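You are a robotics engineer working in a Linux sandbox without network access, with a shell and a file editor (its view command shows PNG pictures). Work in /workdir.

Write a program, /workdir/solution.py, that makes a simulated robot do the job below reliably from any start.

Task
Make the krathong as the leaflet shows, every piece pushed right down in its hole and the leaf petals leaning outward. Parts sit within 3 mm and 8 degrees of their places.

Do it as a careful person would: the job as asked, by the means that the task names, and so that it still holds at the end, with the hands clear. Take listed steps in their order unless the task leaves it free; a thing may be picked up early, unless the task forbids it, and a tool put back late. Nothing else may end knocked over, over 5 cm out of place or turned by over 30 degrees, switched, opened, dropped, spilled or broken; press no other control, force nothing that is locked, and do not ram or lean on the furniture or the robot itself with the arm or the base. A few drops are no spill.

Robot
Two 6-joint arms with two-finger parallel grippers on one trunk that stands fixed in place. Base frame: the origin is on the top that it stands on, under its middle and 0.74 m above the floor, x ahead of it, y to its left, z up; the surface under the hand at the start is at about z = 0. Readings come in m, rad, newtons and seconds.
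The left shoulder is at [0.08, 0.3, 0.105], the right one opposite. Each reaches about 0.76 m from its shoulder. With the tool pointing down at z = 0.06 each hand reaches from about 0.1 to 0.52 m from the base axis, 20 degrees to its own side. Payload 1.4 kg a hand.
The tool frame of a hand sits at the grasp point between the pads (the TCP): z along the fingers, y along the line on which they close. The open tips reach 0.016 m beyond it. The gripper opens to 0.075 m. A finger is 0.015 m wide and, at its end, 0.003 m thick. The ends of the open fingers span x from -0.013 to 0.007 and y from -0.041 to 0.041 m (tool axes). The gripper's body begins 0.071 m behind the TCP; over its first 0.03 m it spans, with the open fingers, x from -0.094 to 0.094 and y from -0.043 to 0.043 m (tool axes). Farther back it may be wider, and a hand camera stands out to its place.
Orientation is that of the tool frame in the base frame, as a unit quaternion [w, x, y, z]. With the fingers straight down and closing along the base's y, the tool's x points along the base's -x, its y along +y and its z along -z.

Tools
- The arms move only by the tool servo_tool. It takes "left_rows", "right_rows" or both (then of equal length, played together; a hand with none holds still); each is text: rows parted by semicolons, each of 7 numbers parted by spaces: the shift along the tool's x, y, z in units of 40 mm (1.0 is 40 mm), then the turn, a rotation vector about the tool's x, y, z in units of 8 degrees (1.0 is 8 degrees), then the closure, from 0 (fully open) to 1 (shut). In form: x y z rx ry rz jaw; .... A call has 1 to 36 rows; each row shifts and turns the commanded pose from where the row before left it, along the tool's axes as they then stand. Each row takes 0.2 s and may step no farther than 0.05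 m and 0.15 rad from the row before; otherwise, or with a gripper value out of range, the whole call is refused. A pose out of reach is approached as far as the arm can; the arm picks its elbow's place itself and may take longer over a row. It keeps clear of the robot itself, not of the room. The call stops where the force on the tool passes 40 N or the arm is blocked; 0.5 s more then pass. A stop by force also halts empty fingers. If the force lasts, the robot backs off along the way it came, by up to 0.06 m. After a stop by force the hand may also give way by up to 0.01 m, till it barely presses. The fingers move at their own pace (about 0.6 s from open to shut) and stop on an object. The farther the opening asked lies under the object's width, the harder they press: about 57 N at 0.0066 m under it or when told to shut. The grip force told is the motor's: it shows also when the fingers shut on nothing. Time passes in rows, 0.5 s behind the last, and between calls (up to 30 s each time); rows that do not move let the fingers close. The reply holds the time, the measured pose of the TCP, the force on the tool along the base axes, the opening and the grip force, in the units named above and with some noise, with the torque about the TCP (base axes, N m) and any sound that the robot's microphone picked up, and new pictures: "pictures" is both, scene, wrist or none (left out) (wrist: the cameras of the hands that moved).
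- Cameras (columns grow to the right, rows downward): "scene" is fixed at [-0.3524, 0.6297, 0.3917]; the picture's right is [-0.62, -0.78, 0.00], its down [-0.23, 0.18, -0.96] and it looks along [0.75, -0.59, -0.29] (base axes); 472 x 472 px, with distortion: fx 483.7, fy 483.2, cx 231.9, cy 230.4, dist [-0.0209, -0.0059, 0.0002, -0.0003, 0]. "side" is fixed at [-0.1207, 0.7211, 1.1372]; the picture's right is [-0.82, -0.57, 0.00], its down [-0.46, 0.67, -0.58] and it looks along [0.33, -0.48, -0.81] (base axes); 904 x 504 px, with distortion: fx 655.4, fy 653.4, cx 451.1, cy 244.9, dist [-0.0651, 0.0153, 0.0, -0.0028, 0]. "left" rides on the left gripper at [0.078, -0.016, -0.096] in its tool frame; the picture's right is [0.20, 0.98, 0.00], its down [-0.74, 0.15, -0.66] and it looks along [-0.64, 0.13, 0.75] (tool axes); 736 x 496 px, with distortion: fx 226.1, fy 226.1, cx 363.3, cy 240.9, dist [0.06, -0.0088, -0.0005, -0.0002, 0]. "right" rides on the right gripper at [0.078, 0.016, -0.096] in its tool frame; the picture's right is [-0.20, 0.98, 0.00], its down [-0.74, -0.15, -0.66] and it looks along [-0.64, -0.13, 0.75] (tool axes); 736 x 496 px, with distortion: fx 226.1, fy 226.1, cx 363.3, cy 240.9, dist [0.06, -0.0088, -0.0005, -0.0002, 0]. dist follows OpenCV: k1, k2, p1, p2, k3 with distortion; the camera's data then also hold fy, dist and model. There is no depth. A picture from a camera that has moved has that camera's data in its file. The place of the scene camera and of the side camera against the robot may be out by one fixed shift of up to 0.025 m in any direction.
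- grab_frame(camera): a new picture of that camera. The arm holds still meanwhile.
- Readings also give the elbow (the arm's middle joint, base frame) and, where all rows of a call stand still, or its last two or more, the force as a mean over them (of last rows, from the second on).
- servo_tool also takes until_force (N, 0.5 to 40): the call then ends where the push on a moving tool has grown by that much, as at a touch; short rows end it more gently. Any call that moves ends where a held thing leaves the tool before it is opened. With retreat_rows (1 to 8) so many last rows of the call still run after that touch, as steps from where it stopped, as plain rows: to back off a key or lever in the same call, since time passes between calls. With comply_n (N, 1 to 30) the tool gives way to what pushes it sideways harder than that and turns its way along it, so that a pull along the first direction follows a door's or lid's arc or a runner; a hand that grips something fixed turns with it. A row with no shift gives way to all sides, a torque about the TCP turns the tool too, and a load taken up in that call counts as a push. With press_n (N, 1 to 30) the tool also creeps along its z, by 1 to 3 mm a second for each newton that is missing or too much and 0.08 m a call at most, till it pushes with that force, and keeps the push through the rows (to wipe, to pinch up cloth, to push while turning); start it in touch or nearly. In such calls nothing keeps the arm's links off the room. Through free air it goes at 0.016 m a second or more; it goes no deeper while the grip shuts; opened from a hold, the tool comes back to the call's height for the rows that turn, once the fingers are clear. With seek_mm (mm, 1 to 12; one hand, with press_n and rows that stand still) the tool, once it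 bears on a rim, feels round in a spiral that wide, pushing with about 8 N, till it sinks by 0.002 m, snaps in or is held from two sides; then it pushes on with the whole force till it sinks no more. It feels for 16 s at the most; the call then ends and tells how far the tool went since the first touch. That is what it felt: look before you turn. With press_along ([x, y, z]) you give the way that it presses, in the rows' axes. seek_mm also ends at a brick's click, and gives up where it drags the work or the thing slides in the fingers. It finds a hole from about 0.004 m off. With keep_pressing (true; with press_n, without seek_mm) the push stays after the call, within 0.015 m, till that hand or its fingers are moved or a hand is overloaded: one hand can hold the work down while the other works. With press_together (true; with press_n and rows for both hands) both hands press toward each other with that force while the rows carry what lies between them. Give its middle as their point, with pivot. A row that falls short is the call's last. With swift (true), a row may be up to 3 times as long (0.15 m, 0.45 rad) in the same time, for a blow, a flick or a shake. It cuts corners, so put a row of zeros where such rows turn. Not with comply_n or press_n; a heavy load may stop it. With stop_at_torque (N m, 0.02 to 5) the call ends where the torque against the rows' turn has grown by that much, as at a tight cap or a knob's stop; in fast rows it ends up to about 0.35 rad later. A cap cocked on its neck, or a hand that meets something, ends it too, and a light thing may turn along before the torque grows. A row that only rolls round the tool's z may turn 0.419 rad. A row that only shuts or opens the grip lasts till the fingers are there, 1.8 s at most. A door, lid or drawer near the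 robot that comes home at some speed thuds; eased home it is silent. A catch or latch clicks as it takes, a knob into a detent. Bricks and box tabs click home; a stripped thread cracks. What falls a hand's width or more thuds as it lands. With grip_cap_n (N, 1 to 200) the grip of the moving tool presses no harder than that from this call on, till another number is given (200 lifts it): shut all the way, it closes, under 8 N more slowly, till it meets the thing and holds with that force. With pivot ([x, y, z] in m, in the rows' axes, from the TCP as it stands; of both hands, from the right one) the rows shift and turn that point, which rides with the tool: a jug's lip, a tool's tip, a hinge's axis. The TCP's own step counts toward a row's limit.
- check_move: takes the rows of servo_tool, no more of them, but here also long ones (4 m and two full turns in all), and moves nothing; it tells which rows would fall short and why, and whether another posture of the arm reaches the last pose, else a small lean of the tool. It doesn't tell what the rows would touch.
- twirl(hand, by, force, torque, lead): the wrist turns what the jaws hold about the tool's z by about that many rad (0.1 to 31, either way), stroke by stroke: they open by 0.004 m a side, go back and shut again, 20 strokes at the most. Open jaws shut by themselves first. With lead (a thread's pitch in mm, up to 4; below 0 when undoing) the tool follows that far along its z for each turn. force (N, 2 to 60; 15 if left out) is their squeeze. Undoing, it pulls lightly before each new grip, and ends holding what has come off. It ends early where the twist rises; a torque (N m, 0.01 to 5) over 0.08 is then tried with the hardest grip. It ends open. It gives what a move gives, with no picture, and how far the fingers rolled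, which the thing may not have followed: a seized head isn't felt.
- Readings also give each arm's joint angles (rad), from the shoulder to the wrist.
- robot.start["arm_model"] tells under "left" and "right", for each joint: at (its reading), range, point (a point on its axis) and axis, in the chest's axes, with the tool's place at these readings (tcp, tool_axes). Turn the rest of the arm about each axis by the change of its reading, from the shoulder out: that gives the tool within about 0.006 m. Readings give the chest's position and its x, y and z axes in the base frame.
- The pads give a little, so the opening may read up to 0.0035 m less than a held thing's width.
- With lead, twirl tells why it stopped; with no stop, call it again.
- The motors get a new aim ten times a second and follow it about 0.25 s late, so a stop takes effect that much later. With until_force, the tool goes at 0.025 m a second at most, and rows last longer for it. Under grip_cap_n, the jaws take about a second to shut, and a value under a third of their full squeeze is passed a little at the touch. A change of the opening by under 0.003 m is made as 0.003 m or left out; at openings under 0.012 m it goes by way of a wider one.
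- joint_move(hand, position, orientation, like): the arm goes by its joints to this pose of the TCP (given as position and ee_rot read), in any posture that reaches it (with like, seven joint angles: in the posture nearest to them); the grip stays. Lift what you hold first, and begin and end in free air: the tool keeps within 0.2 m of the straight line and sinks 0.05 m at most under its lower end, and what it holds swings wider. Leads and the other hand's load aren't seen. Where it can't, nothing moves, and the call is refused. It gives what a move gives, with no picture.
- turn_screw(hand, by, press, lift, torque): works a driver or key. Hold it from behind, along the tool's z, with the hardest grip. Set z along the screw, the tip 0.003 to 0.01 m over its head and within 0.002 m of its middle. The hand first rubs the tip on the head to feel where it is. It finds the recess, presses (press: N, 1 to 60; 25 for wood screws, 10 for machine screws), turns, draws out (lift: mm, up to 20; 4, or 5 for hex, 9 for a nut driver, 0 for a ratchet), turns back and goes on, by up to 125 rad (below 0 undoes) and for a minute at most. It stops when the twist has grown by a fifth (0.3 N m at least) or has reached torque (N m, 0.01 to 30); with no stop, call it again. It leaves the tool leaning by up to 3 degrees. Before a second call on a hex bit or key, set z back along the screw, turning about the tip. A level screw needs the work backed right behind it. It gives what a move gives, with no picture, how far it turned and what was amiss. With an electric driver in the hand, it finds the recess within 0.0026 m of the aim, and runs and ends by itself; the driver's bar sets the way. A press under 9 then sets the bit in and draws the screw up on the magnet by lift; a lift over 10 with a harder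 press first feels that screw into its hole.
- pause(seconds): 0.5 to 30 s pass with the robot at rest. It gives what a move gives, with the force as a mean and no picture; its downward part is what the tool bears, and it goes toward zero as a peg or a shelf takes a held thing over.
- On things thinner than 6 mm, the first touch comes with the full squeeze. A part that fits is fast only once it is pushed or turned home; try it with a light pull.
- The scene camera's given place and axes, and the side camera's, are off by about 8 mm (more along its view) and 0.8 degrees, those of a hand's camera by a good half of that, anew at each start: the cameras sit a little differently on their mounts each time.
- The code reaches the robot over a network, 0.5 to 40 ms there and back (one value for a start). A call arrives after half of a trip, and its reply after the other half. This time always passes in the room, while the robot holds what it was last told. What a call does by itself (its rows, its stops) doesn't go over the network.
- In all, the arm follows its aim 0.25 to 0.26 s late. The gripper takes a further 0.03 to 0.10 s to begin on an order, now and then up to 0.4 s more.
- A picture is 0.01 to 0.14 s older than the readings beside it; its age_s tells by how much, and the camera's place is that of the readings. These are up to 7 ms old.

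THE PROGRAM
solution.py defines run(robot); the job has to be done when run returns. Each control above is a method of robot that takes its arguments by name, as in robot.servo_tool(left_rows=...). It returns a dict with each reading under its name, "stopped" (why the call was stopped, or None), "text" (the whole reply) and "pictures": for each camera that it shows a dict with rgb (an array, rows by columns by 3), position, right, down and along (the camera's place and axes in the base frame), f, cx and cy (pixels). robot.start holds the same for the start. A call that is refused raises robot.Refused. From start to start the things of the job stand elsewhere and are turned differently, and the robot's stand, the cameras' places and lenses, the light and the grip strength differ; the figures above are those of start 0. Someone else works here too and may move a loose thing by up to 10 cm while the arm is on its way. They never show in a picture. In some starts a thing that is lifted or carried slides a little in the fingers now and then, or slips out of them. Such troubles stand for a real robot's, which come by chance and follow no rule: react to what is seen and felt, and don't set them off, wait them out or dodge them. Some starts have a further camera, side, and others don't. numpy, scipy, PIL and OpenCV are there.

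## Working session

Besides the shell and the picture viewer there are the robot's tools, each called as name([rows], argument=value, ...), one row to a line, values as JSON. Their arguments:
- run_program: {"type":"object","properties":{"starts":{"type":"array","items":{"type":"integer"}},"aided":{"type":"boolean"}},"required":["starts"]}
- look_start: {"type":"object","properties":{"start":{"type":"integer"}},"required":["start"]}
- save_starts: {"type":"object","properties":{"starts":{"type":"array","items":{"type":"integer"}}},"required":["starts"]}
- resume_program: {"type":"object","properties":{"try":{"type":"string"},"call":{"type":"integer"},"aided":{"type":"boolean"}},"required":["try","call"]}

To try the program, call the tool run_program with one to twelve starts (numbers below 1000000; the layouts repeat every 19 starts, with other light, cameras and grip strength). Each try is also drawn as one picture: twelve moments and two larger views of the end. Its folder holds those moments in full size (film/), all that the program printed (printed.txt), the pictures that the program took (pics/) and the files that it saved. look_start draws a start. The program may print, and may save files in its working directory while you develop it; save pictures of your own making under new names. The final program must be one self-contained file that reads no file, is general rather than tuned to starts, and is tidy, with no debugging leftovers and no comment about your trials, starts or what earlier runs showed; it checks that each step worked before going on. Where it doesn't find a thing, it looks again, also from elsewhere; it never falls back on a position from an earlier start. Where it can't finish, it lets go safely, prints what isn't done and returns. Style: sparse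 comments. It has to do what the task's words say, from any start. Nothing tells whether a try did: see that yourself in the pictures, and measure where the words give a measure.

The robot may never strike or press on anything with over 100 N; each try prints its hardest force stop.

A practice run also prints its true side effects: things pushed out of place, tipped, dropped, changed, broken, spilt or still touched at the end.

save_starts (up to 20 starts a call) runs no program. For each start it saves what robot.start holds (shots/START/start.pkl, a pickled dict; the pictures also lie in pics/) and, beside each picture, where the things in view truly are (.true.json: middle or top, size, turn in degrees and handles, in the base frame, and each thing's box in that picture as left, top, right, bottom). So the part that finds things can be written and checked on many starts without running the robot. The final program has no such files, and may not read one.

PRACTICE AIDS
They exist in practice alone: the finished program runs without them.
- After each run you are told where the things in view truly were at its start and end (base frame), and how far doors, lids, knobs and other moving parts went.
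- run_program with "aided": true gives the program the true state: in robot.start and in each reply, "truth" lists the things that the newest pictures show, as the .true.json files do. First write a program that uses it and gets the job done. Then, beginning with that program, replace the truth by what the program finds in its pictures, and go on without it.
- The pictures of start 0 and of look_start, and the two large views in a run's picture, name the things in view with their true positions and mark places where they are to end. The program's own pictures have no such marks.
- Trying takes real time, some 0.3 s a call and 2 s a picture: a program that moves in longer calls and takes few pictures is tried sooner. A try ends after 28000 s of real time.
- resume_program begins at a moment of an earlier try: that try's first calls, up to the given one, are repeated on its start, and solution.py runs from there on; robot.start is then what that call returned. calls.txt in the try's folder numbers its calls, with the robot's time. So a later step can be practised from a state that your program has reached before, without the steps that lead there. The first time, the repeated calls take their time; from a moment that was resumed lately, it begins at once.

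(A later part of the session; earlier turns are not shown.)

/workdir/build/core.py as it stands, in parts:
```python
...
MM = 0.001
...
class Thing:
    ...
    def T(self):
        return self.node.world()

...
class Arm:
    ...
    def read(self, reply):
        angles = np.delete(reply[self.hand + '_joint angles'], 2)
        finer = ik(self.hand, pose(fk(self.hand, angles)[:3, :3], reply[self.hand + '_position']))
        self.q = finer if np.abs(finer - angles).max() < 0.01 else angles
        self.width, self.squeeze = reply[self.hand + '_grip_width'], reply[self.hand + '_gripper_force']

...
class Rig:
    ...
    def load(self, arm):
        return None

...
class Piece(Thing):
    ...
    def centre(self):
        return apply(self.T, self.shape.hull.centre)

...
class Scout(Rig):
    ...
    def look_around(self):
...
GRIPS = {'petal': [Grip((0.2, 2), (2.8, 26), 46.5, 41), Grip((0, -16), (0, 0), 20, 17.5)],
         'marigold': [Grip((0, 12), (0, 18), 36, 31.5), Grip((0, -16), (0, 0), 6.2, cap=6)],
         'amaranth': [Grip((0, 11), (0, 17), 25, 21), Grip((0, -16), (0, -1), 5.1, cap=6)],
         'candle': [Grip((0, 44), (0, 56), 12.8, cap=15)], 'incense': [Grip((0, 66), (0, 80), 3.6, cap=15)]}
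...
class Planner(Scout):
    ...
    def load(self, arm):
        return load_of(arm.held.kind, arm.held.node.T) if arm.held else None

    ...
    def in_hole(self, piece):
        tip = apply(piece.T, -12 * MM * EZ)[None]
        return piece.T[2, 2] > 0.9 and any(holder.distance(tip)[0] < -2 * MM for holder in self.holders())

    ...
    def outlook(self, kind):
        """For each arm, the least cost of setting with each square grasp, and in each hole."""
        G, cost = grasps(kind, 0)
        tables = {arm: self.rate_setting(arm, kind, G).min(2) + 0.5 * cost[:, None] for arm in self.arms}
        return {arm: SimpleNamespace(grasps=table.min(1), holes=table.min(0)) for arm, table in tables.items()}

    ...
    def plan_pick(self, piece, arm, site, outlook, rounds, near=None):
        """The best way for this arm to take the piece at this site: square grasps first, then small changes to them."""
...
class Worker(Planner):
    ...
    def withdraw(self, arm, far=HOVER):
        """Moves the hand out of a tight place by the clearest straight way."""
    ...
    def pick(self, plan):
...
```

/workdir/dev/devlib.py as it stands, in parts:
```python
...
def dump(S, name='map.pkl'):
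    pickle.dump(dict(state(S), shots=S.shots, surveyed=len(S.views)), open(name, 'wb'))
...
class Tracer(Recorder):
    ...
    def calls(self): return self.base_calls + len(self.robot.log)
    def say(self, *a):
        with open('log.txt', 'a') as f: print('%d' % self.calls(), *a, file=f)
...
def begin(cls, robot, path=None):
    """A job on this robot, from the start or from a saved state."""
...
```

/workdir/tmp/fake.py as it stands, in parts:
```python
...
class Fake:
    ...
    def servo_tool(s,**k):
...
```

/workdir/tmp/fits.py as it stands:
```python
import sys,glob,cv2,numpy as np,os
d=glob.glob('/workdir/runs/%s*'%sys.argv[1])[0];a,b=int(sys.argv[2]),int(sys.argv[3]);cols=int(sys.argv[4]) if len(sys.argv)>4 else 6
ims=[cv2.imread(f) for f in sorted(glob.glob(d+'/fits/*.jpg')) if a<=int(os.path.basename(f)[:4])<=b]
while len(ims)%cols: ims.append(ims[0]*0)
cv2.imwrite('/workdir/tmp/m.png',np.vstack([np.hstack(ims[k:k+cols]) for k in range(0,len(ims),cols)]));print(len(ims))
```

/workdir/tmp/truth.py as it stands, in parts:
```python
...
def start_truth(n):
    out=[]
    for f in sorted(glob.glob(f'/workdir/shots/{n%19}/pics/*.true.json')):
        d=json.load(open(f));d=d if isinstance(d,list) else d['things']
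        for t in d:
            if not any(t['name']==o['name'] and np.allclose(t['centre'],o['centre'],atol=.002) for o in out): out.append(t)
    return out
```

```bash
cd /workdir; cat runs/024_start9/log.txt; python3 - <<'EOF'
import pickle,numpy as np
L=pickle.load(open('/workdir/runs/024_start9/calls.pkl','rb'))
for n,k,r in L:
    if n=='servo_tool': print(len(k.get('right_rows','').split(';')),k.get('right_rows','').split(' ')[-1],{a:b for a,b in k.items() if 'rows' not in a},r['time_s'],r['right_grip_width'],r['right_gripper_force'],r['right_ft_force'],r['stopped'])
print(L[-1][2])
EOF
python3 tmp/fits.py 024 0 100 3; grep -n "31.5\|0315" -r src/*.py | head; grep -n "grip_cap" src/*.py | head -20
```

```text
0 == pick marigold [ 0.2  -0.47  0.02] tilt 1 by right site 0 lean 2 risk 0.1 cost 0.3 (3 s)
2   fix mar q0.86 moved [-0.4 -0.1 0.6|-0.5 -1.6 -0.4] drift 0.9
5   fix mar q0.72 moved [-0.6 -0.2 0.6|-0.4 -1.9 -2.7] drift 0.5
8 == end (17 s)
11 0.328430 {} 270.3 0.0499 0.0 [-0.8, 0.6, 1.0] None
12 0.306667 {} 273.5 0.053 0.0 [0.6, 0.0, 0.1] None
9 0.306667 {} 275.9 0.053 0.1 [-0.8, 0.4, 0.3] None
10 0.306667 {} 278.6 0.053 0.1 [-0.4, 0.0, 0.7] None
10 0.306667 {} 281.1 0.053 0.1 [-0.8, -0.6, -0.4] None
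1 0.580000 {'grip_cap_n': 200} 282.1 0.0317 1.0 [1.1, -2.9, 0.3] stopped in row 1 (right hand): the held thing left the tool; the commanded pose is now the measured one
{'stopped': 'stopped in row 1 (right hand): the held thing left the tool; the commanded pose is now the measured one', 'time_s': 282.1, 'left_position': [0.3015, 0.2996, 0.2625], 'left_ee_rot': [0.293, -0.003, 0.956, -0.001], 'left_ft_force': [-0.2, 0.3, -0.6], 'left_mean force': [0.03, -0.26, -0.27], 'left_moment': [-0.01, 0.01, 0.03], 'left_grip_width': 0.075, 'left_gripper_force': 0.1, 'left_joint angles': [-0.002, -0.353, 0.0, 1.606, 1.292, 1.569, 0.005], 'left_elbow': [-0.011, 0.2998, 0.3529], 'right_position': [0.1865, -0.4781, 0.0419], 'right_ee_rot': [0.025, -0.011, 0.999, -0.026], 'right_ft_force': [1.1, -2.9, 0.3], 'right_mean force': [0.18, -0.54, -0.08], 'right_moment': [0.06, 0.0, 0.09], 'right_grip_width': 0.0317, 'right_gripper_force': 1.0, 'right_joint angles': [-0.805, -0.11, 0.0, 2.26, 0.922, 1.571, -0.827], 'right_elbow': [0.0539, -0.2931, 0.367], "right joints allow a turn about the tool's z of": [3.142, -1.222], 'chest position': [-0.0, -0.0001, 0.1052], 'chest axes': [[1.0, 0.0, 0.0], [0.0, 1.0, 0.0], [0.0, 0.0, 1.0]], 'stopped in row 1 (right hand)': 'the held thing left the tool; the commanded pose is now the measured one'}
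3
src/exp10.py:11:            x.grip(h, jaw(ask), grip_cap_n=cap); a = show(); x.play(h, [x.cmd[h]] * 2); out.append(a + '>' + show())
src/exp6.py:12:        x.pic(h, 'at'); x.grip(h, 1, grip_cap_n=6); x.play(h, [x.cmd[h]] * 3); print(name, 'grip', x.r[h + '_grip_width'], x.r[h + '_gripper_force'])
src/exp6.py:29:        x.grip(h, 1, grip_cap_n=6); x.play(h, [x.cmd[h]] * 3); t = thing(x, 'petal', G[:3, 3], h, 'held'); print('petal grip', x.r[h + '_grip_width'], x.r[h + '_gripper_force'], t, x.r[h + '_mean force'])
src/exp6.py:34:            x.grip(h, 1, grip_cap_n=cap); x.play(h, [x.cmd[h]] * 3); t = thing(x, 'petal', G[:3, 3], h, 'up'); print(' cap', cap, x.r[h + '_grip_width'], x.r[h + '_gripper_force'], t['centre'], t['tilt'], t['yaw'])
src/exp8.py:18:            x.grip(h, jaw(w), grip_cap_n=cap); a = show(); x.play(h, [x.cmd[h]] * 3); print(zt, 'cap', cap, 'ask', w, a, show())
src/exp9.py:9:            x.grip(h, jaw(w), grip_cap_n=cap); a = show() + '@%.1f' % (x.r['time_s'] - t0); x.play(h, [x.cmd[h]] * 3); out.append(a + '>' + show())
```

View /workdir/tmp/m.png

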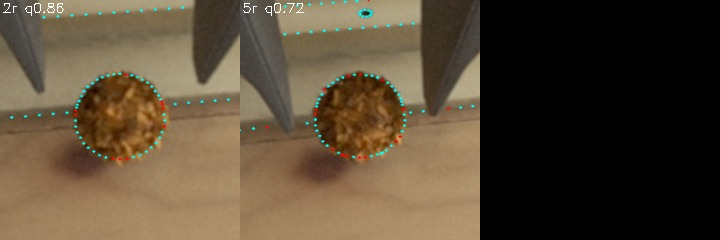

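```bash
cd /workdir; cat src/exp10.py; for r in 015 016; do cat runs/${r}_*/printed.txt | cut -c1-400; done; ls runs | tr '\n' ' '
```

```text
def run(robot):
    x = X(robot)
    park = {h: fk(h, [-.3, .1, 1.3, 1.2, 1.57, 0]) for h in HANDS}
    for h in HANDS: x.joint(h, park[h])
    def jaw(w): return 1 - w / 75
    def test(h, name, G, w0, cap, n, ask=0, up=.06, lift=0):
        def show(): return '%.1f/%.0f' % (x.r[h + '_grip_width'] * 1e3, x.r[h + '_gripper_force'])
        A = G @ pose(p=[0, 0, -up])
        x.grip(h, jaw(w0)); x.joint(h, to_cmd(h, A)); x.line(h, to_cmd(h, G), step=.01); settle(x, h, G, .001, 3); x.pic(h, 'at'); out = []
        for k in range(n):
            x.grip(h, jaw(ask), grip_cap_n=cap); a = show(); x.play(h, [x.cmd[h]] * 2); out.append(a + '>' + show())
            if k == n - 1: x.pic(h, 'held')
            x.grip(h, jaw(w0))
        print(name, cap, ' '.join(out)); x.line(h, to_cmd(h, A), step=.02); x.joint(h, park[h])
    h = 'left'
    R = rot(np.radians(3) * EZ) @ rot(-.15 * EY) @ DOWN
    test(h, 'edge6', pose(R, [.336, .381, .028 + .026]), 62, 6, 6, up=.08)
    test(h, 'edge15', pose(R, [.421, .385, .028 + .026]), 62, 15, 3, up=.08)
    P = pose(rot(np.radians(-87) * EZ), [.3365, .2965, .028])
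    test(h, 'face', P @ pose(rot(np.radians(-15) * EX)) @ pose(DOWN, [0, -.001, .04]), 24, 200, 3, 8, .04)
    test(h, 'tab', pose(rot(np.radians(-80) * EZ) @ DOWN, [.221, .130, .028]), 36, 6, 4, up=.08)
    h = 'right'
    for p, cap in (([.325, -.245, .046], 6), ([.27, -.305, .049], 15), ([.202, -.343, .037], 25), ([.335, -.129, .035], 6), ([.397, -.434, .044], 18)):
        test(h, 'flower', pose(R, p), 56, cap, 3, up=.08)
    R = rot(-.25 * EY) @ DOWN
    test(h, 'candle', pose(R, [.440, -.215, .085]), 30, 6, 3, up=.08)
    test(h, 'incense', pose(R, [.441, -.276, .10]), 24, 3, 4, up=.07)
    test(h, 'incense', pose(R, [.441, -.336, .10]), 24, 200, 2, up=.07)
    test(h, 'incense', pose(R, [.441, -.396, .10]), 24, 200, 2, 2.2, up=.07)
    x.save()
edge6 6 39.4/4>39.4/5 39.8/4>39.8/4 39.1/4>39.1/5 40.8/12>39.4/5 39.4/4>39.4/4 39.6/6>39.4/4
edge15 15 40.1/9>35.5/9 36.7/8>33.8/10 37.9/4>33.6/10
face 200 8.9/8>8.9/8 8.9/7>8.9/7 9.1/7>9.1/7
tab 6 0.0/19>0.0/18 0.0/44>0.0/44 0.0/44>0.0/44 0.0/44>0.0/44
flower 6 32.4/3>29.5/8 5.5/7>5.5/7 4.8/9>5.0/10
flower 15 30.2/6>27.6/10 29.0/10>27.1/9 26.9/10>26.9/10
SHORT ["row 4 (row 4: the arm would meet the robot's body; short by 0.008 m and 0.0 rad)"]
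SHORT ["row 1 (row 1: the arm would meet the robot's body; short by 0.039 m and 0.017 rad)"]
SHORT ["row 1 (row 1: the arm would meet the robot's body; short by 0.043 m and 0.017 rad)"]
SHORT ["row 1 (row 1: the arm would meet the robot's body; short by 0.026 m and 0.017 rad)"]
flower 25 0.0/30>0.0/31 0.0/44>0.0/44 0.0/44>0.0/44
flower 6 21.4/4>21.4/4 21.4/3>21.4/4 18.7/12>16.3/10
flower 18 0.0/16>0.0/16 0.0/12>0.0/11 0.0/25>0.0/25
candle 6 12.2/7>12.2/7 12.5/6>12.5/6 12.5/6>12.5/6
incense 3 4.3/8>4.3/7 4.3/8>4.3/7 3.4/57>4.3/7 4.3/7>4.3/6
incense 200 3.6/57>3.6/57 3.1/57>3.1/57
STOPPED stopped in row 2 (right hand): the force on the tool passed its limit at 51 N (the readings are from after the stop); the commanded pose is now the measured one
EXTRA {'stops so far': '1, the hardest at 51 N'}
EXTRA {'stops so far': '1, the hardest at 51 N'}
EXTRA {'stops so far': '1, the hardest at 51 N'}
EXTRA {'stops so far': '1, the hardest at 51 N'}
EXTRA {'stops so far': '1, the hardest at 51 N'}
EXTRA {'stops so far': '1, the hardest at 51 N'}
EXTRA {'stops so far': '1, the hardest at 51 N'}
incense 200 3.6/15>3.6/14 3.4/11>3.4/12
EXTRA {'stops so far': '1, the hardest at 51 N'}
EXTRA {'stops so far': '1, the hardest at 51 N'}
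every row is in reach
every row is in reach
every row is in reach
every row is in reach
every row is in reach
every row is in reach
000_start0 000_start1 000_start10 000_start13 000_start14 000_start15 000_start2 000_start3 000_start5 000_start7 002_start0 003_start0 004_start0 005_start0 006_start0 007_start0 008_start0 009_start0 010_start0 011_start0 012_start0 013_start0 014_start0 015_start0 016_start0 017_start0 018_start1 018_start10 018_start13 018_start14 018_start15 018_start16 018_start2 018_start3 018_start5 018_start7 019_start15 019_start3 020_start16 020_start4 021_start11 021_start12 021_start17 021_start18 021_start6 021_start8 021_start9 022_start0 023_start0 024_start9 
```

```bash
cd /workdir; tail -14 src/exp8.py; tail -14 src/exp9.py; for r in 011 012 013 014; do echo == $r; cat runs/${r}_*/printed.txt | cut -c1-300 | head -24; done
```

```text
    t0 = 0
    out = []
    for w in (20, 12, 10, 9, 8, 7, 5, 4, 3, 2, 1, 0, 2, 6, 10):
        t0 = x.r['time_s']; x.grip(h, jaw(w)); out.append('%d>' % w + show())
    print(' '.join(out))
    for zt in (.045, .030):
        G = P @ pose(rot(np.radians(-15) * EX)) @ pose(DOWN, [0, -.001, zt])
        x.grip(h, .6); x.joint(h, to_cmd(h, G @ pose(p=[0, 0, -.035]) @ pose(rot(-.0 * EX)))); x.line(h, to_cmd(h, G), step=.01); settle(x, h, G, .001); x.pic(h, 'at')
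        for cap, w in ((200, 6), (200, 5.5), (200, 5), (200, 4.5), (6, 5), (6, 4), (6, 2), (3, 0), (3, 0), (6, 0), (6, 0), (7.5, 0), (10, 0), (10, 0), (14, 0), (10, 4), (10, 3)):
            x.grip(h, jaw(16)); x.play(h, [x.cmd[h]]); t0 = x.r['time_s']
            x.grip(h, jaw(w), grip_cap_n=cap); a = show(); x.play(h, [x.cmd[h]] * 3); print(zt, 'cap', cap, 'ask', w, a, show())
        t = thing(x, 'petal', G[:3, 3], h, 'held'); print(t['centre'], t['tilt'])
        x.grip(h, .6); x.line(h, to_cmd(h, G @ pose(p=[0, 0, -.035])), step=.01)
    x.save()
def run(robot):
    x = X(robot); h = 'left'
    def jaw(w): return 1 - w / 75
    def show(): return '%.1f/%.0f' % (x.r[h + '_grip_width'] * 1e3, x.r[h + '_gripper_force'])
    for cap, w0, w in [(3, w0, 0) for w0 in (30, 26, 22, 34)]:
        out = []
        for k in range(5):
            x.grip(h, jaw(w0 + k * .7)); t0 = x.r['time_s']
            x.grip(h, jaw(w), grip_cap_n=cap); a = show() + '@%.1f' % (x.r['time_s'] - t0); x.play(h, [x.cmd[h]] * 3); out.append(a + '>' + show())
        print(cap, w0, w, ' '.join(out))
    x.grip(h, .6)
== 011
20>20.2/0.1N@1.1 12>12.2/0.0N@0.7 10>10.1/0.1N@1.2 9>10.1/0.1N@0.7 8>8.4/0.1N@1.3 7>8.4/0.1N@0.7 5>4.6/0.2N@0.9 4>4.6/0.0N@0.7 3>4.6/0.1N@0.7 2>2.4/0.1N@1.3 1>0.0/44.2N@0.7 0>0.0/43.7N@0.7 2>1.9/0.1N@0.9 6>6.0/0.1N@1.2 10>10.1/0.2N@1.3
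0.045 cap 200 ask 6 7.2/35.4N@0.9 6.2/29.8N@2.0
0.045 cap 200 ask 5.5 7.2/15.6N@0.9 7.0/13.5N@2.0
0.045 cap 200 ask 5 6.2/28.4N@1.2 6.2/27.9N@2.3
0.045 cap 200 ask 4.5 6.2/37.4N@0.9 6.5/14.1N@2.0
0.045 cap 6 ask 5 6.0/24.6N@1.3 6.7/9.8N@2.4
0.045 cap 6 ask 4 8.2/5.0N@1.2 6.7/37.4N@2.5
0.045 cap 6 ask 2 8.2/5.1N@1.1 7.9/3.5N@2.2
0.045 cap 3 ask 0 8.4/2.6N@1.1 8.4/2.5N@2.2
0.045 cap 3 ask 0 6.0/24.4N@1.3 6.7/8.1N@2.5
0.045 cap 6 ask 0 8.4/4.1N@1.1 6.5/9.6N@2.7
0.045 cap 6 ask 0 6.0/21.5N@1.3 6.7/9.3N@2.9
0.045 cap 7.5 ask 0 6.2/19.3N@1.3 6.0/18.3N@2.4
0.045 cap 10 ask 0 6.0/54.5N@1.3 6.0/13.2N@2.5
0.045 cap 10 ask 0 6.0/12.4N@2.0 6.0/12.6N@3.1
0.045 cap 14 ask 0 6.7/13.7N@1.1 6.2/11.6N@2.2
0.045 cap 10 ask 4 6.7/13.8N@1.2 6.2/10.9N@2.3
0.045 cap 10 ask 3 6.7/11.9N@1.3 6.5/9.8N@2.4
[0.345, 0.298, 0.056] 1
0.03 cap 200 ask 6 6.2/27.5N@1.2 6.2/27.3N@2.3
0.03 cap 200 ask 5.5 6.2/29.2N@1.1 6.0/29.0N@2.2
0.03 cap 200 ask 5 7.0/16.1N@0.9 6.7/14.4N@2.0
0.03 cap 200 ask 4.5 6.0/30.5N@1.2 6.0/30.2N@2.3
0.03 cap 6 ask 5 7.2/53.5N@1.1 6.5/9.1N@3.0
== 012
Traceback (most recent call last):
  File "solution.py", line 271, in run
    x = X(robot); h = 'left'
  File "solution.py", line 193, in __init__
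    s.mount = {h: inv(read_pose(s.r, h)) @ cam_pose(s.r['pictures'][h]) for h in HANDS} if 'pictures' in s.r and 'left' in s.r['pictures'] else None
                                                    ~~~~~~~~~~~~~~~^^^
KeyError: 'right'
== 013
STOPPED stopped in row 1 (left hand): the held thing left the tool; the commanded pose is now the measured one
STOPPED stopped in row 3 (left hand): the held thing left the tool; the commanded pose is now the measured one
STOPPED stopped in row 3 (left hand): the held thing left the tool; the commanded pose is now the measured one
STOPPED stopped in row 3 (left hand): the held thing left the tool; the commanded pose is now the measured one
STOPPED stopped in row 3 (left hand): the held thing left the tool; the commanded pose is now the measured one
200 16 9.5 8.2/17@0.8>7.7/20 9.8/2@1.0>9.6/2 9.8/3@0.9>9.6/2 9.8/3@0.9>9.6/2 9.8/4@0.7>9.6/2
STOPPED stopped in row 1 (left hand): the held thing left the tool; the commanded pose is now the measured one
STOPPED stopped in row 1 (left hand): the held thing left the tool; the commanded pose is now the measured one
200 16 9 7.7/18@1.0>7.4/23 9.6/3@1.0>9.4/2 9.4/4@0.9>9.1/4 9.1/4@0.9>9.1/4 9.1/4@0.9>9.1/4
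200 16 8.5 9.1/4@0.7>9.1/5 9.1/5@0.9>9.1/5 9.1/4@0.9>9.1/5 9.1/5@0.9>9.1/5 9.1/5@0.9>9.1/5
STOPPED stopped in row 1 (left hand): the held thing left the tool; the commanded pose is now the measured one
200 16 8 7.4/20@1.1>8.6/9 8.6/9@1.1>8.6/7 8.6/8@0.7>8.6/8 8.6/8@1.0>8.6/8 8.6/8@0.9>8.6/7
200 16 7.5 8.6/8@0.7>8.6/8 8.6/9@1.0>8.6/8 8.6/8@0.9>8.4/8 8.6/9@0.7>8.4/8 8.6/9@1.0>8.4/8
STOPPED stopped in row 1 (left hand): the held thing left the tool; the commanded pose is now the measured one
STOPPED stopped in row 1 (left hand): the held thing left the tool; the commanded pose is now the measured one
200 12.5 9 9.6/2@1.2>6.5/43 9.1/2@1.0>8.9/2 9.8/0@1.3>9.8/0 9.6/0@1.2>9.6/0 7.0/22@1.2>9.6/0
STOPPED stopped in row 1 (left hand): the held thing left the tool; the commanded pose is now the measured one
STOPPED stopped in row 1 (left hand): the held thing left the tool; the commanded pose is now the measured one
200 12.5 8.5 7.2/23@0.7>8.4/3 7.0/25@0.9>8.4/5 11.8/0@1.5>8.4/4 9.1/0@1.3>8.9/1 8.4/4@1.2>8.4/4
STOPPED stopped in row 1 (left hand): the held thing left the tool; the commanded pose is now the measured one
STOPPED stopped in row 1 (left hand): the held thing left the tool; the commanded pose is now the measured one
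STOPPED stopped in row 1 (left hand): the held thing left the tool; the commanded pose is now the measured one
STOPPED stopped in row 1 (left hand): the held thing left the tool; the commanded pose is now the measured one
200 12.5 8 6.7/24@0.9>8.2/5 6.7/24@0.9>8.2/5 6.7/26@0.8>8.2/6 6.7/25@0.8>6.5/26 7.2/26@0.7>8.2/4
== 014
3 30 0 7.0/45@2.2>7.0/6 5.3/4@2.5>6.5/7 5.8/21@2.6>6.5/7 5.8/54@2.3>5.8/7 6.7/6@2.3>6.7/5
3 26 0 6.0/6@2.4>6.0/7 7.2/5@1.9>7.0/4 6.0/6@2.5>6.0/8 6.0/7@3.0>6.0/7 4.8/6@2.3>5.8/6
3 22 0 6.0/6@2.1>6.0/6 5.0/57@1.7>5.5/6 5.3/7@2.5>5.5/6 6.2/6@1.7>6.0/5 5.5/8@2.4>5.8/6
3 34 0 5.5/7@3.0>5.5/6 5.8/6@3.0>5.8/6 5.5/7@3.5>5.5/8 4.8/55@2.5>5.3/8 4.1/56@2.8>4.8/8
```

```bash
cd /workdir; cat > dev/grips.py <<'EOF'
from devlib import *
from core import *
class Done(Exception): pass
class Dev(Tracer, Worker):
    def raw(self, arm, widths, **k):
        t = self.robot.log[-1][2].get('time_s', 0)
        r = self.robot.robot.servo_tool(**{arm.hand + '_rows': ';'.join('0 0 %g 0 0 0 %.5f' % (self.tiny * (-1) ** i, 1 - w / 75) for i, w in enumerate(widths))}, **k)
        self.robot.log.append(('servo_tool', k, {a: b for a, b in r.items() if a not in ('pictures', 'text')})); arm.read(r); arm.asked = widths[-1] * MM
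        if r['stopped']: arm.aim = arm.q
        return '%.1f/%.0f@%.1f%s' % (arm.width * 1e3, arm.squeeze, r['time_s'] - t, '!' if r['stopped'] else '')
    def close(self, arm, piece, site):
        g = GRIPS[piece.kind][site]; W, t = g.width / MM, g.tight / MM; out = []; self.tiny = 0
        for n in range(6):
            self.tiny = 0; self.raw(arm, [W + 9], grip_cap_n=200); self.raw(arm, [W + 9] * 5)
            if self.way == 'cap3pos': o = self.raw(arm, [t], grip_cap_n=3)
            if self.way == 'cap1pos': o = self.raw(arm, [t], grip_cap_n=1)
            if self.way == 'cap3shut': o = self.raw(arm, [0], grip_cap_n=3)
            if self.way == 'steps': o = ','.join(self.raw(arm, [w]) for w in (W + 4.6, W + 1.5, W - 1.6, W - 4.9))
            if self.way == 'ramp': self.tiny = .004; o = self.raw(arm, list(np.linspace(W + 8, t, 24)))
            self.tiny = 0; out.append(o + '>' + self.raw(arm, [arm.asked / MM] * 3).split('@')[0])
        print(piece.kind, piece.centre.round(2), self.way, ' '.join(out))
        self.raw(arm, [W + 9], grip_cap_n=200); self.withdraw(arm); raise Done
def run(robot):
    S = begin(Dev, robot, '/workdir/runs/021_start9/map.pkl')
    for kind, ways in (('marigold', ['cap3pos', 'ramp', 'cap3shut']), ('amaranth', ['cap3pos', 'ramp', 'cap3shut']), ('petal', ['cap3pos', 'ramp', 'cap3shut', 'steps', 'cap1pos'])):
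        O = S.outlook(kind)
        for p, way in zip(sorted((p for p in S.loose if p.kind == kind), key=lambda p: (not S.in_hole(p), -p.T[2, 2])), ways):
            S.way = way
            try: S.pick(S.plan_pick(p, S.left if kind == 'petal' else S.right, 0, O, 4))
            except Done: pass
            except Exception: traceback.print_exc(); break
EOF
./mk.sh dev/grips.py
```

```text
v30124202
```

resume_program(try="021_start9", call=80)

```text
start 9: the program ran to its end; ended at 856 s after 352 calls; force stops 0; side effects: kr marigold3 broken; kr amaranth2 broken; kr amaranth3 broken; kr petal2 broken; kr petal3 broken; picture: runs/025_start9/film.png
truly, at the start (base frame, m): krathong base middle [0.355, -0.105, 0.02], turned -90.0 degrees; marigold flower middle [0.283, -0.277, 0.032], turned 169.0 degrees; marigold flower middle [0.27, -0.405, 0.035], turned -90.0 degrees; marigold flower middle [0.195, -0.472, 0.023], turned 48.0 degrees; globe amaranth flower middle [0.43, -0.242, 0.022], turned 45.0 degrees; globe amaranth flower middle [0.328, -0.533, 0.031], turned -89.0 degrees; globe amaranth flower middle [0.299, -0.338, 0.031], turned -83.0 degrees; folded leaf petal middle [0.221, 0.318, 0.016], turned -3.0 degrees; folded leaf petal middle [0.277, 0.195, 0.056], turned -90.0 degrees; folded leaf petal middle [0.277, 0.11, 0.056], turned -90.0 degrees; folded leaf petal middle [0.347, 0.32, 0.056], turned -131.0 degrees; folded leaf petal middle [0.362, 0.195, 0.056], turned -90.0 degrees; folded leaf petal middle [0.362, 0.11, 0.056], turned -90.0 degrees; folded leaf petal middle [0.438, 0.291, 0.033], turned -115.0 degrees; folded leaf petal middle [0.503, 0.201, 0.013], turned -146.0 degrees; folded leaf petal middle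 [0.384, 0.039, 0.014], turned 154.0 degrees
truly, at the end (base frame, m): krathong base middle [0.355, -0.105, 0.02], turned -90.0 degrees; marigold flower middle [0.284, -0.277, 0.032], turned 174.0 degrees; marigold flower middle [0.27, -0.405, 0.035], turned -92.0 degrees; marigold flower middle [0.196, -0.472, 0.023], turned 49.0 degrees; globe amaranth flower middle [0.444, -0.23, 0.01], turned 43.0 degrees; globe amaranth flower middle [0.328, -0.533, 0.031], turned -86.0 degrees; globe amaranth flower middle [0.292, -0.339, 0.03], turned -71.0 degrees; folded leaf petal middle [0.221, 0.318, 0.016], turned -3.0 degrees; folded leaf petal middle [0.28, 0.195, 0.055], turned -90.0 degrees; folded leaf petal middle [0.28, 0.108, 0.055], turned -90.0 degrees; folded leaf petal middle [0.399, 0.393, 0.007], turned 107.0 degrees; folded leaf petal middle [0.363, 0.195, 0.056], turned -88.0 degrees; folded leaf petal middle [0.365, 0.109, 0.055], turned -90.0 degrees; folded leaf petal middle [0.438, 0.29, 0.033], turned -115.0 degrees; folded leaf petal middle [0.504, 0.201, 0.013], turned -146.0 degrees; folded leaf petal middle [0.383, 0.033, 0.012], turned 146.0 degrees
marigold [ 0.27 -0.4   0.04] cap3pos 32.3/5@1.4>31.9/2 32.6/7@1.3>31.7/3 32.6/9@1.4>31.5/4 32.6/4@1.3>32.1/3 32.6/6@1.3>31.9/3 31.9/4@1.3>31.7/3
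marigold [ 0.2  -0.47  0.02] ramp 30.8/4@10.4>30.8/4 31.0/1@6.8>31.0/2 31.7/9@5.8>25.3/18 33.0/0@5.3>33.0/0 33.0/0@5.3>33.0/0 33.0/0@5.4>33.0/0
marigold [ 0.28 -0.27  0.03] cap3shut 31.9/12@1.5>30.4/4 33.0/2@1.6>33.0/2 32.8/3@1.3>32.8/2 31.2/10@1.6>30.1/4 30.8/7@1.5>30.4/4 33.0/2@1.3>29.7/5
amaranth [ 0.3  -0.33  0.03] cap3pos 21.1/4@1.3>20.7/3 20.2/9@1.6>19.4/6 22.0/2@1.5>22.0/2 21.8/2@1.4>21.8/2 22.2/2@1.3>20.7/3 21.1/0@1.3>21.1/0
amaranth [ 0.33 -0.53  0.03] ramp 19.8/6@5.7>19.8/6 20.2/4@5.3>20.2/5 19.8/6@5.4>19.8/6 20.2/4@5.3>20.2/4 20.7/4@5.4>20.7/4 21.3/0@5.7>21.3/0
amaranth [ 0.43 -0.24  0.02] cap3shut 22.0/2@1.6>22.0/2 21.8/2@1.3>21.8/3 20.9/5@1.4>20.7/4 20.9/6@1.3>20.7/4 20.9/5@1.4>20.5/4 20.7/4@1.3>20.5/4
petal [0.28 0.2  0.06] cap3pos 40.7/5@1.5>40.0/3 43.8/2@1.2>40.3/3 43.8/1@1.3>40.3/3 40.7/4@1.5>40.3/3 42.2/6@1.2>41.4/2 42.9/2@1.3>33.7/12
petal [0.28 0.11 0.06] ramp 39.8/3@10.3>39.8/3 41.1/2@11.1!>41.1/2 41.4/0@12.4>40.7/1 40.0/2@5.5>40.0/2 41.1/1@5.5>41.1/1 39.6/2@5.3>39.6/2
petal [0.36 0.11 0.06] cap3shut 43.1/2@1.3>39.8/3 40.7/6@1.6>40.0/3 43.6/2@1.3>40.0/4 41.6/8@1.5>39.4/4 42.9/1@1.3>39.6/3 43.1/1@1.4>39.8/4
petal [0.36 0.2  0.06] steps 50.8/0@0.8,48.0/0@1.2,43.1/1@0.9,40.7/3@1.0>40.7/3 50.8/0@0.9,47.7/1@1.3,43.1/1@0.7,41.4/3@1.1!>41.4/2 51.3/0@0.9,48.4/0@0.8,43.6/2@1.2,41.1/3@1.0>41.1/2 51.3/0@0.7,48.2/0@1.2,43.8/1@0.9!,41.1/3@0.7>41.1/3 51.3/0@0.9,48.2/0@0.8,43.3/1@0.9!,40.9/2@0.9>40.9/3 51.0/0@1.3,48.0/0@0.7,43.8/1@1.2!,42.0/2@1.2>42.0/2
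Traceback (most recent call last):
  File "solution.py", line 30, in run
    try: S.pick(S.plan_pick(p, S.left if kind == 'petal' else S.right, 0, O, 4))
         ~~~~~~^^^^^^^^^^^^^^^^^^^^^^^^^^^^^^^^^^^^^^^^^^^^^^^^^^^^^^^^^^^^^^^^^
  File "/workdir/build/v30124202/devlib.py", line 106, in pick
    return super().pick(plan)
           ~~~~~~~~~~~~^^^^^^
  File "/workdir/build/v30124202/core.py", line 1887, in pick
    self.refit(arm, piece)
    ~~~~~~~~~~^^^^^^^^^^^^
  File "/workdir/build/v30124202/core.py", line 1842, in refit
    raise Setback('the %s is not where it was' % piece.kind)
core.Setback: the petal is not where it was
```

```bash
cd /workdir
cat >> dev/devlib.py <<'EOF'
def true_names(S):
    """Practice only: the simulator's numbering of the mapped pieces."""
    import sys; sys.path.insert(0, '/workdir/tmp'); from truth import start_truth
    soft = [p for p in S.loose if p.kind not in C.STICKS]; P = np.array([p.centre for p in soft])
    n = min(range(19), key=lambda n: C.cdist(P, [t['centre'] for t in start_truth(n)]).min(1).mean()); T = start_truth(n); names = {}
    for p in soft:
        same = [t for t in T if p.kind in t['name']]; k = C.cdist([p.centre], [t['centre'] for t in same]).argmin()
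        names[p] = '%s%d@%s' % (p.kind, k + 1, np.round(same[k]['centre'][:2], 2))
    return n, names
EOF
cat > dev/grips.py <<'EOF'
from devlib import *
from core import *
class Done(Exception): pass
class Dev(Tracer, Worker):
    def raw(self, arm, widths, **k):
        r = self.robot.robot.servo_tool(**{arm.hand + '_rows': ';'.join('0 0 %g 0 0 0 %.5f' % (self.tiny * (-1) ** i, 1 - w / 75) for i, w in enumerate(widths))}, **k)
        self.robot.log.append(('servo_tool', k, {a: b for a, b in r.items() if a not in ('pictures', 'text')})); arm.read(r); arm.asked = widths[-1] * MM
        if r['stopped']: arm.aim = arm.q
        return '%.1f/%.1f%s' % (arm.width * 1e3, arm.squeeze, '!' if r['stopped'] else '')
    def close(self, arm, piece, site):
        g = GRIPS[piece.kind][site]; W = max(g.width / MM + 7, 17); out = []
        for n in range(8):
            self.tiny = 0; self.raw(arm, [W + n % 4 * .75]); self.raw(arm, [arm.asked / MM] * 5)
            o = self.raw(arm, [0], grip_cap_n=self.cap); self.tiny = .002
            out.append('>'.join([o] + [self.raw(arm, [0] * 4) for _ in range(2)]))
        with open('grips.txt', 'a') as f: print(self.names[piece], 'site', site, 'tilt %d' % np.degrees(np.arccos(piece.T[2, 2].clip(-1, 1))), 'cap', self.cap, ' '.join(out), file=f)
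        self.tiny = 0; self.raw(arm, [W]); self.withdraw(arm); raise Done
def run(robot):
    S = begin(Dev, robot); S.look_around(); dump(S); n, S.names = true_names(S)
    for kind in ('marigold', 'amaranth', 'petal'):
        O = S.outlook(kind)
        for i, p in enumerate([p for p in S.loose if p.kind == kind]):
            S.cap = (1, 2, 3)[(i + n) % 3]; arm = S.left if kind == 'petal' else S.right
            try:
                plan = S.plan_pick(p, arm, int(p.T[2, 2] < .7 and (i + n) % 2 == 0), O, 4)
                if plan.risk < 3: S.pick(plan)
            except Done: pass
            except Setback as e: S.say('SETBACK', e)
            except Exception: traceback.print_exc(); return
EOF
./mk.sh dev/grips.py
```

```text
v30131818
```

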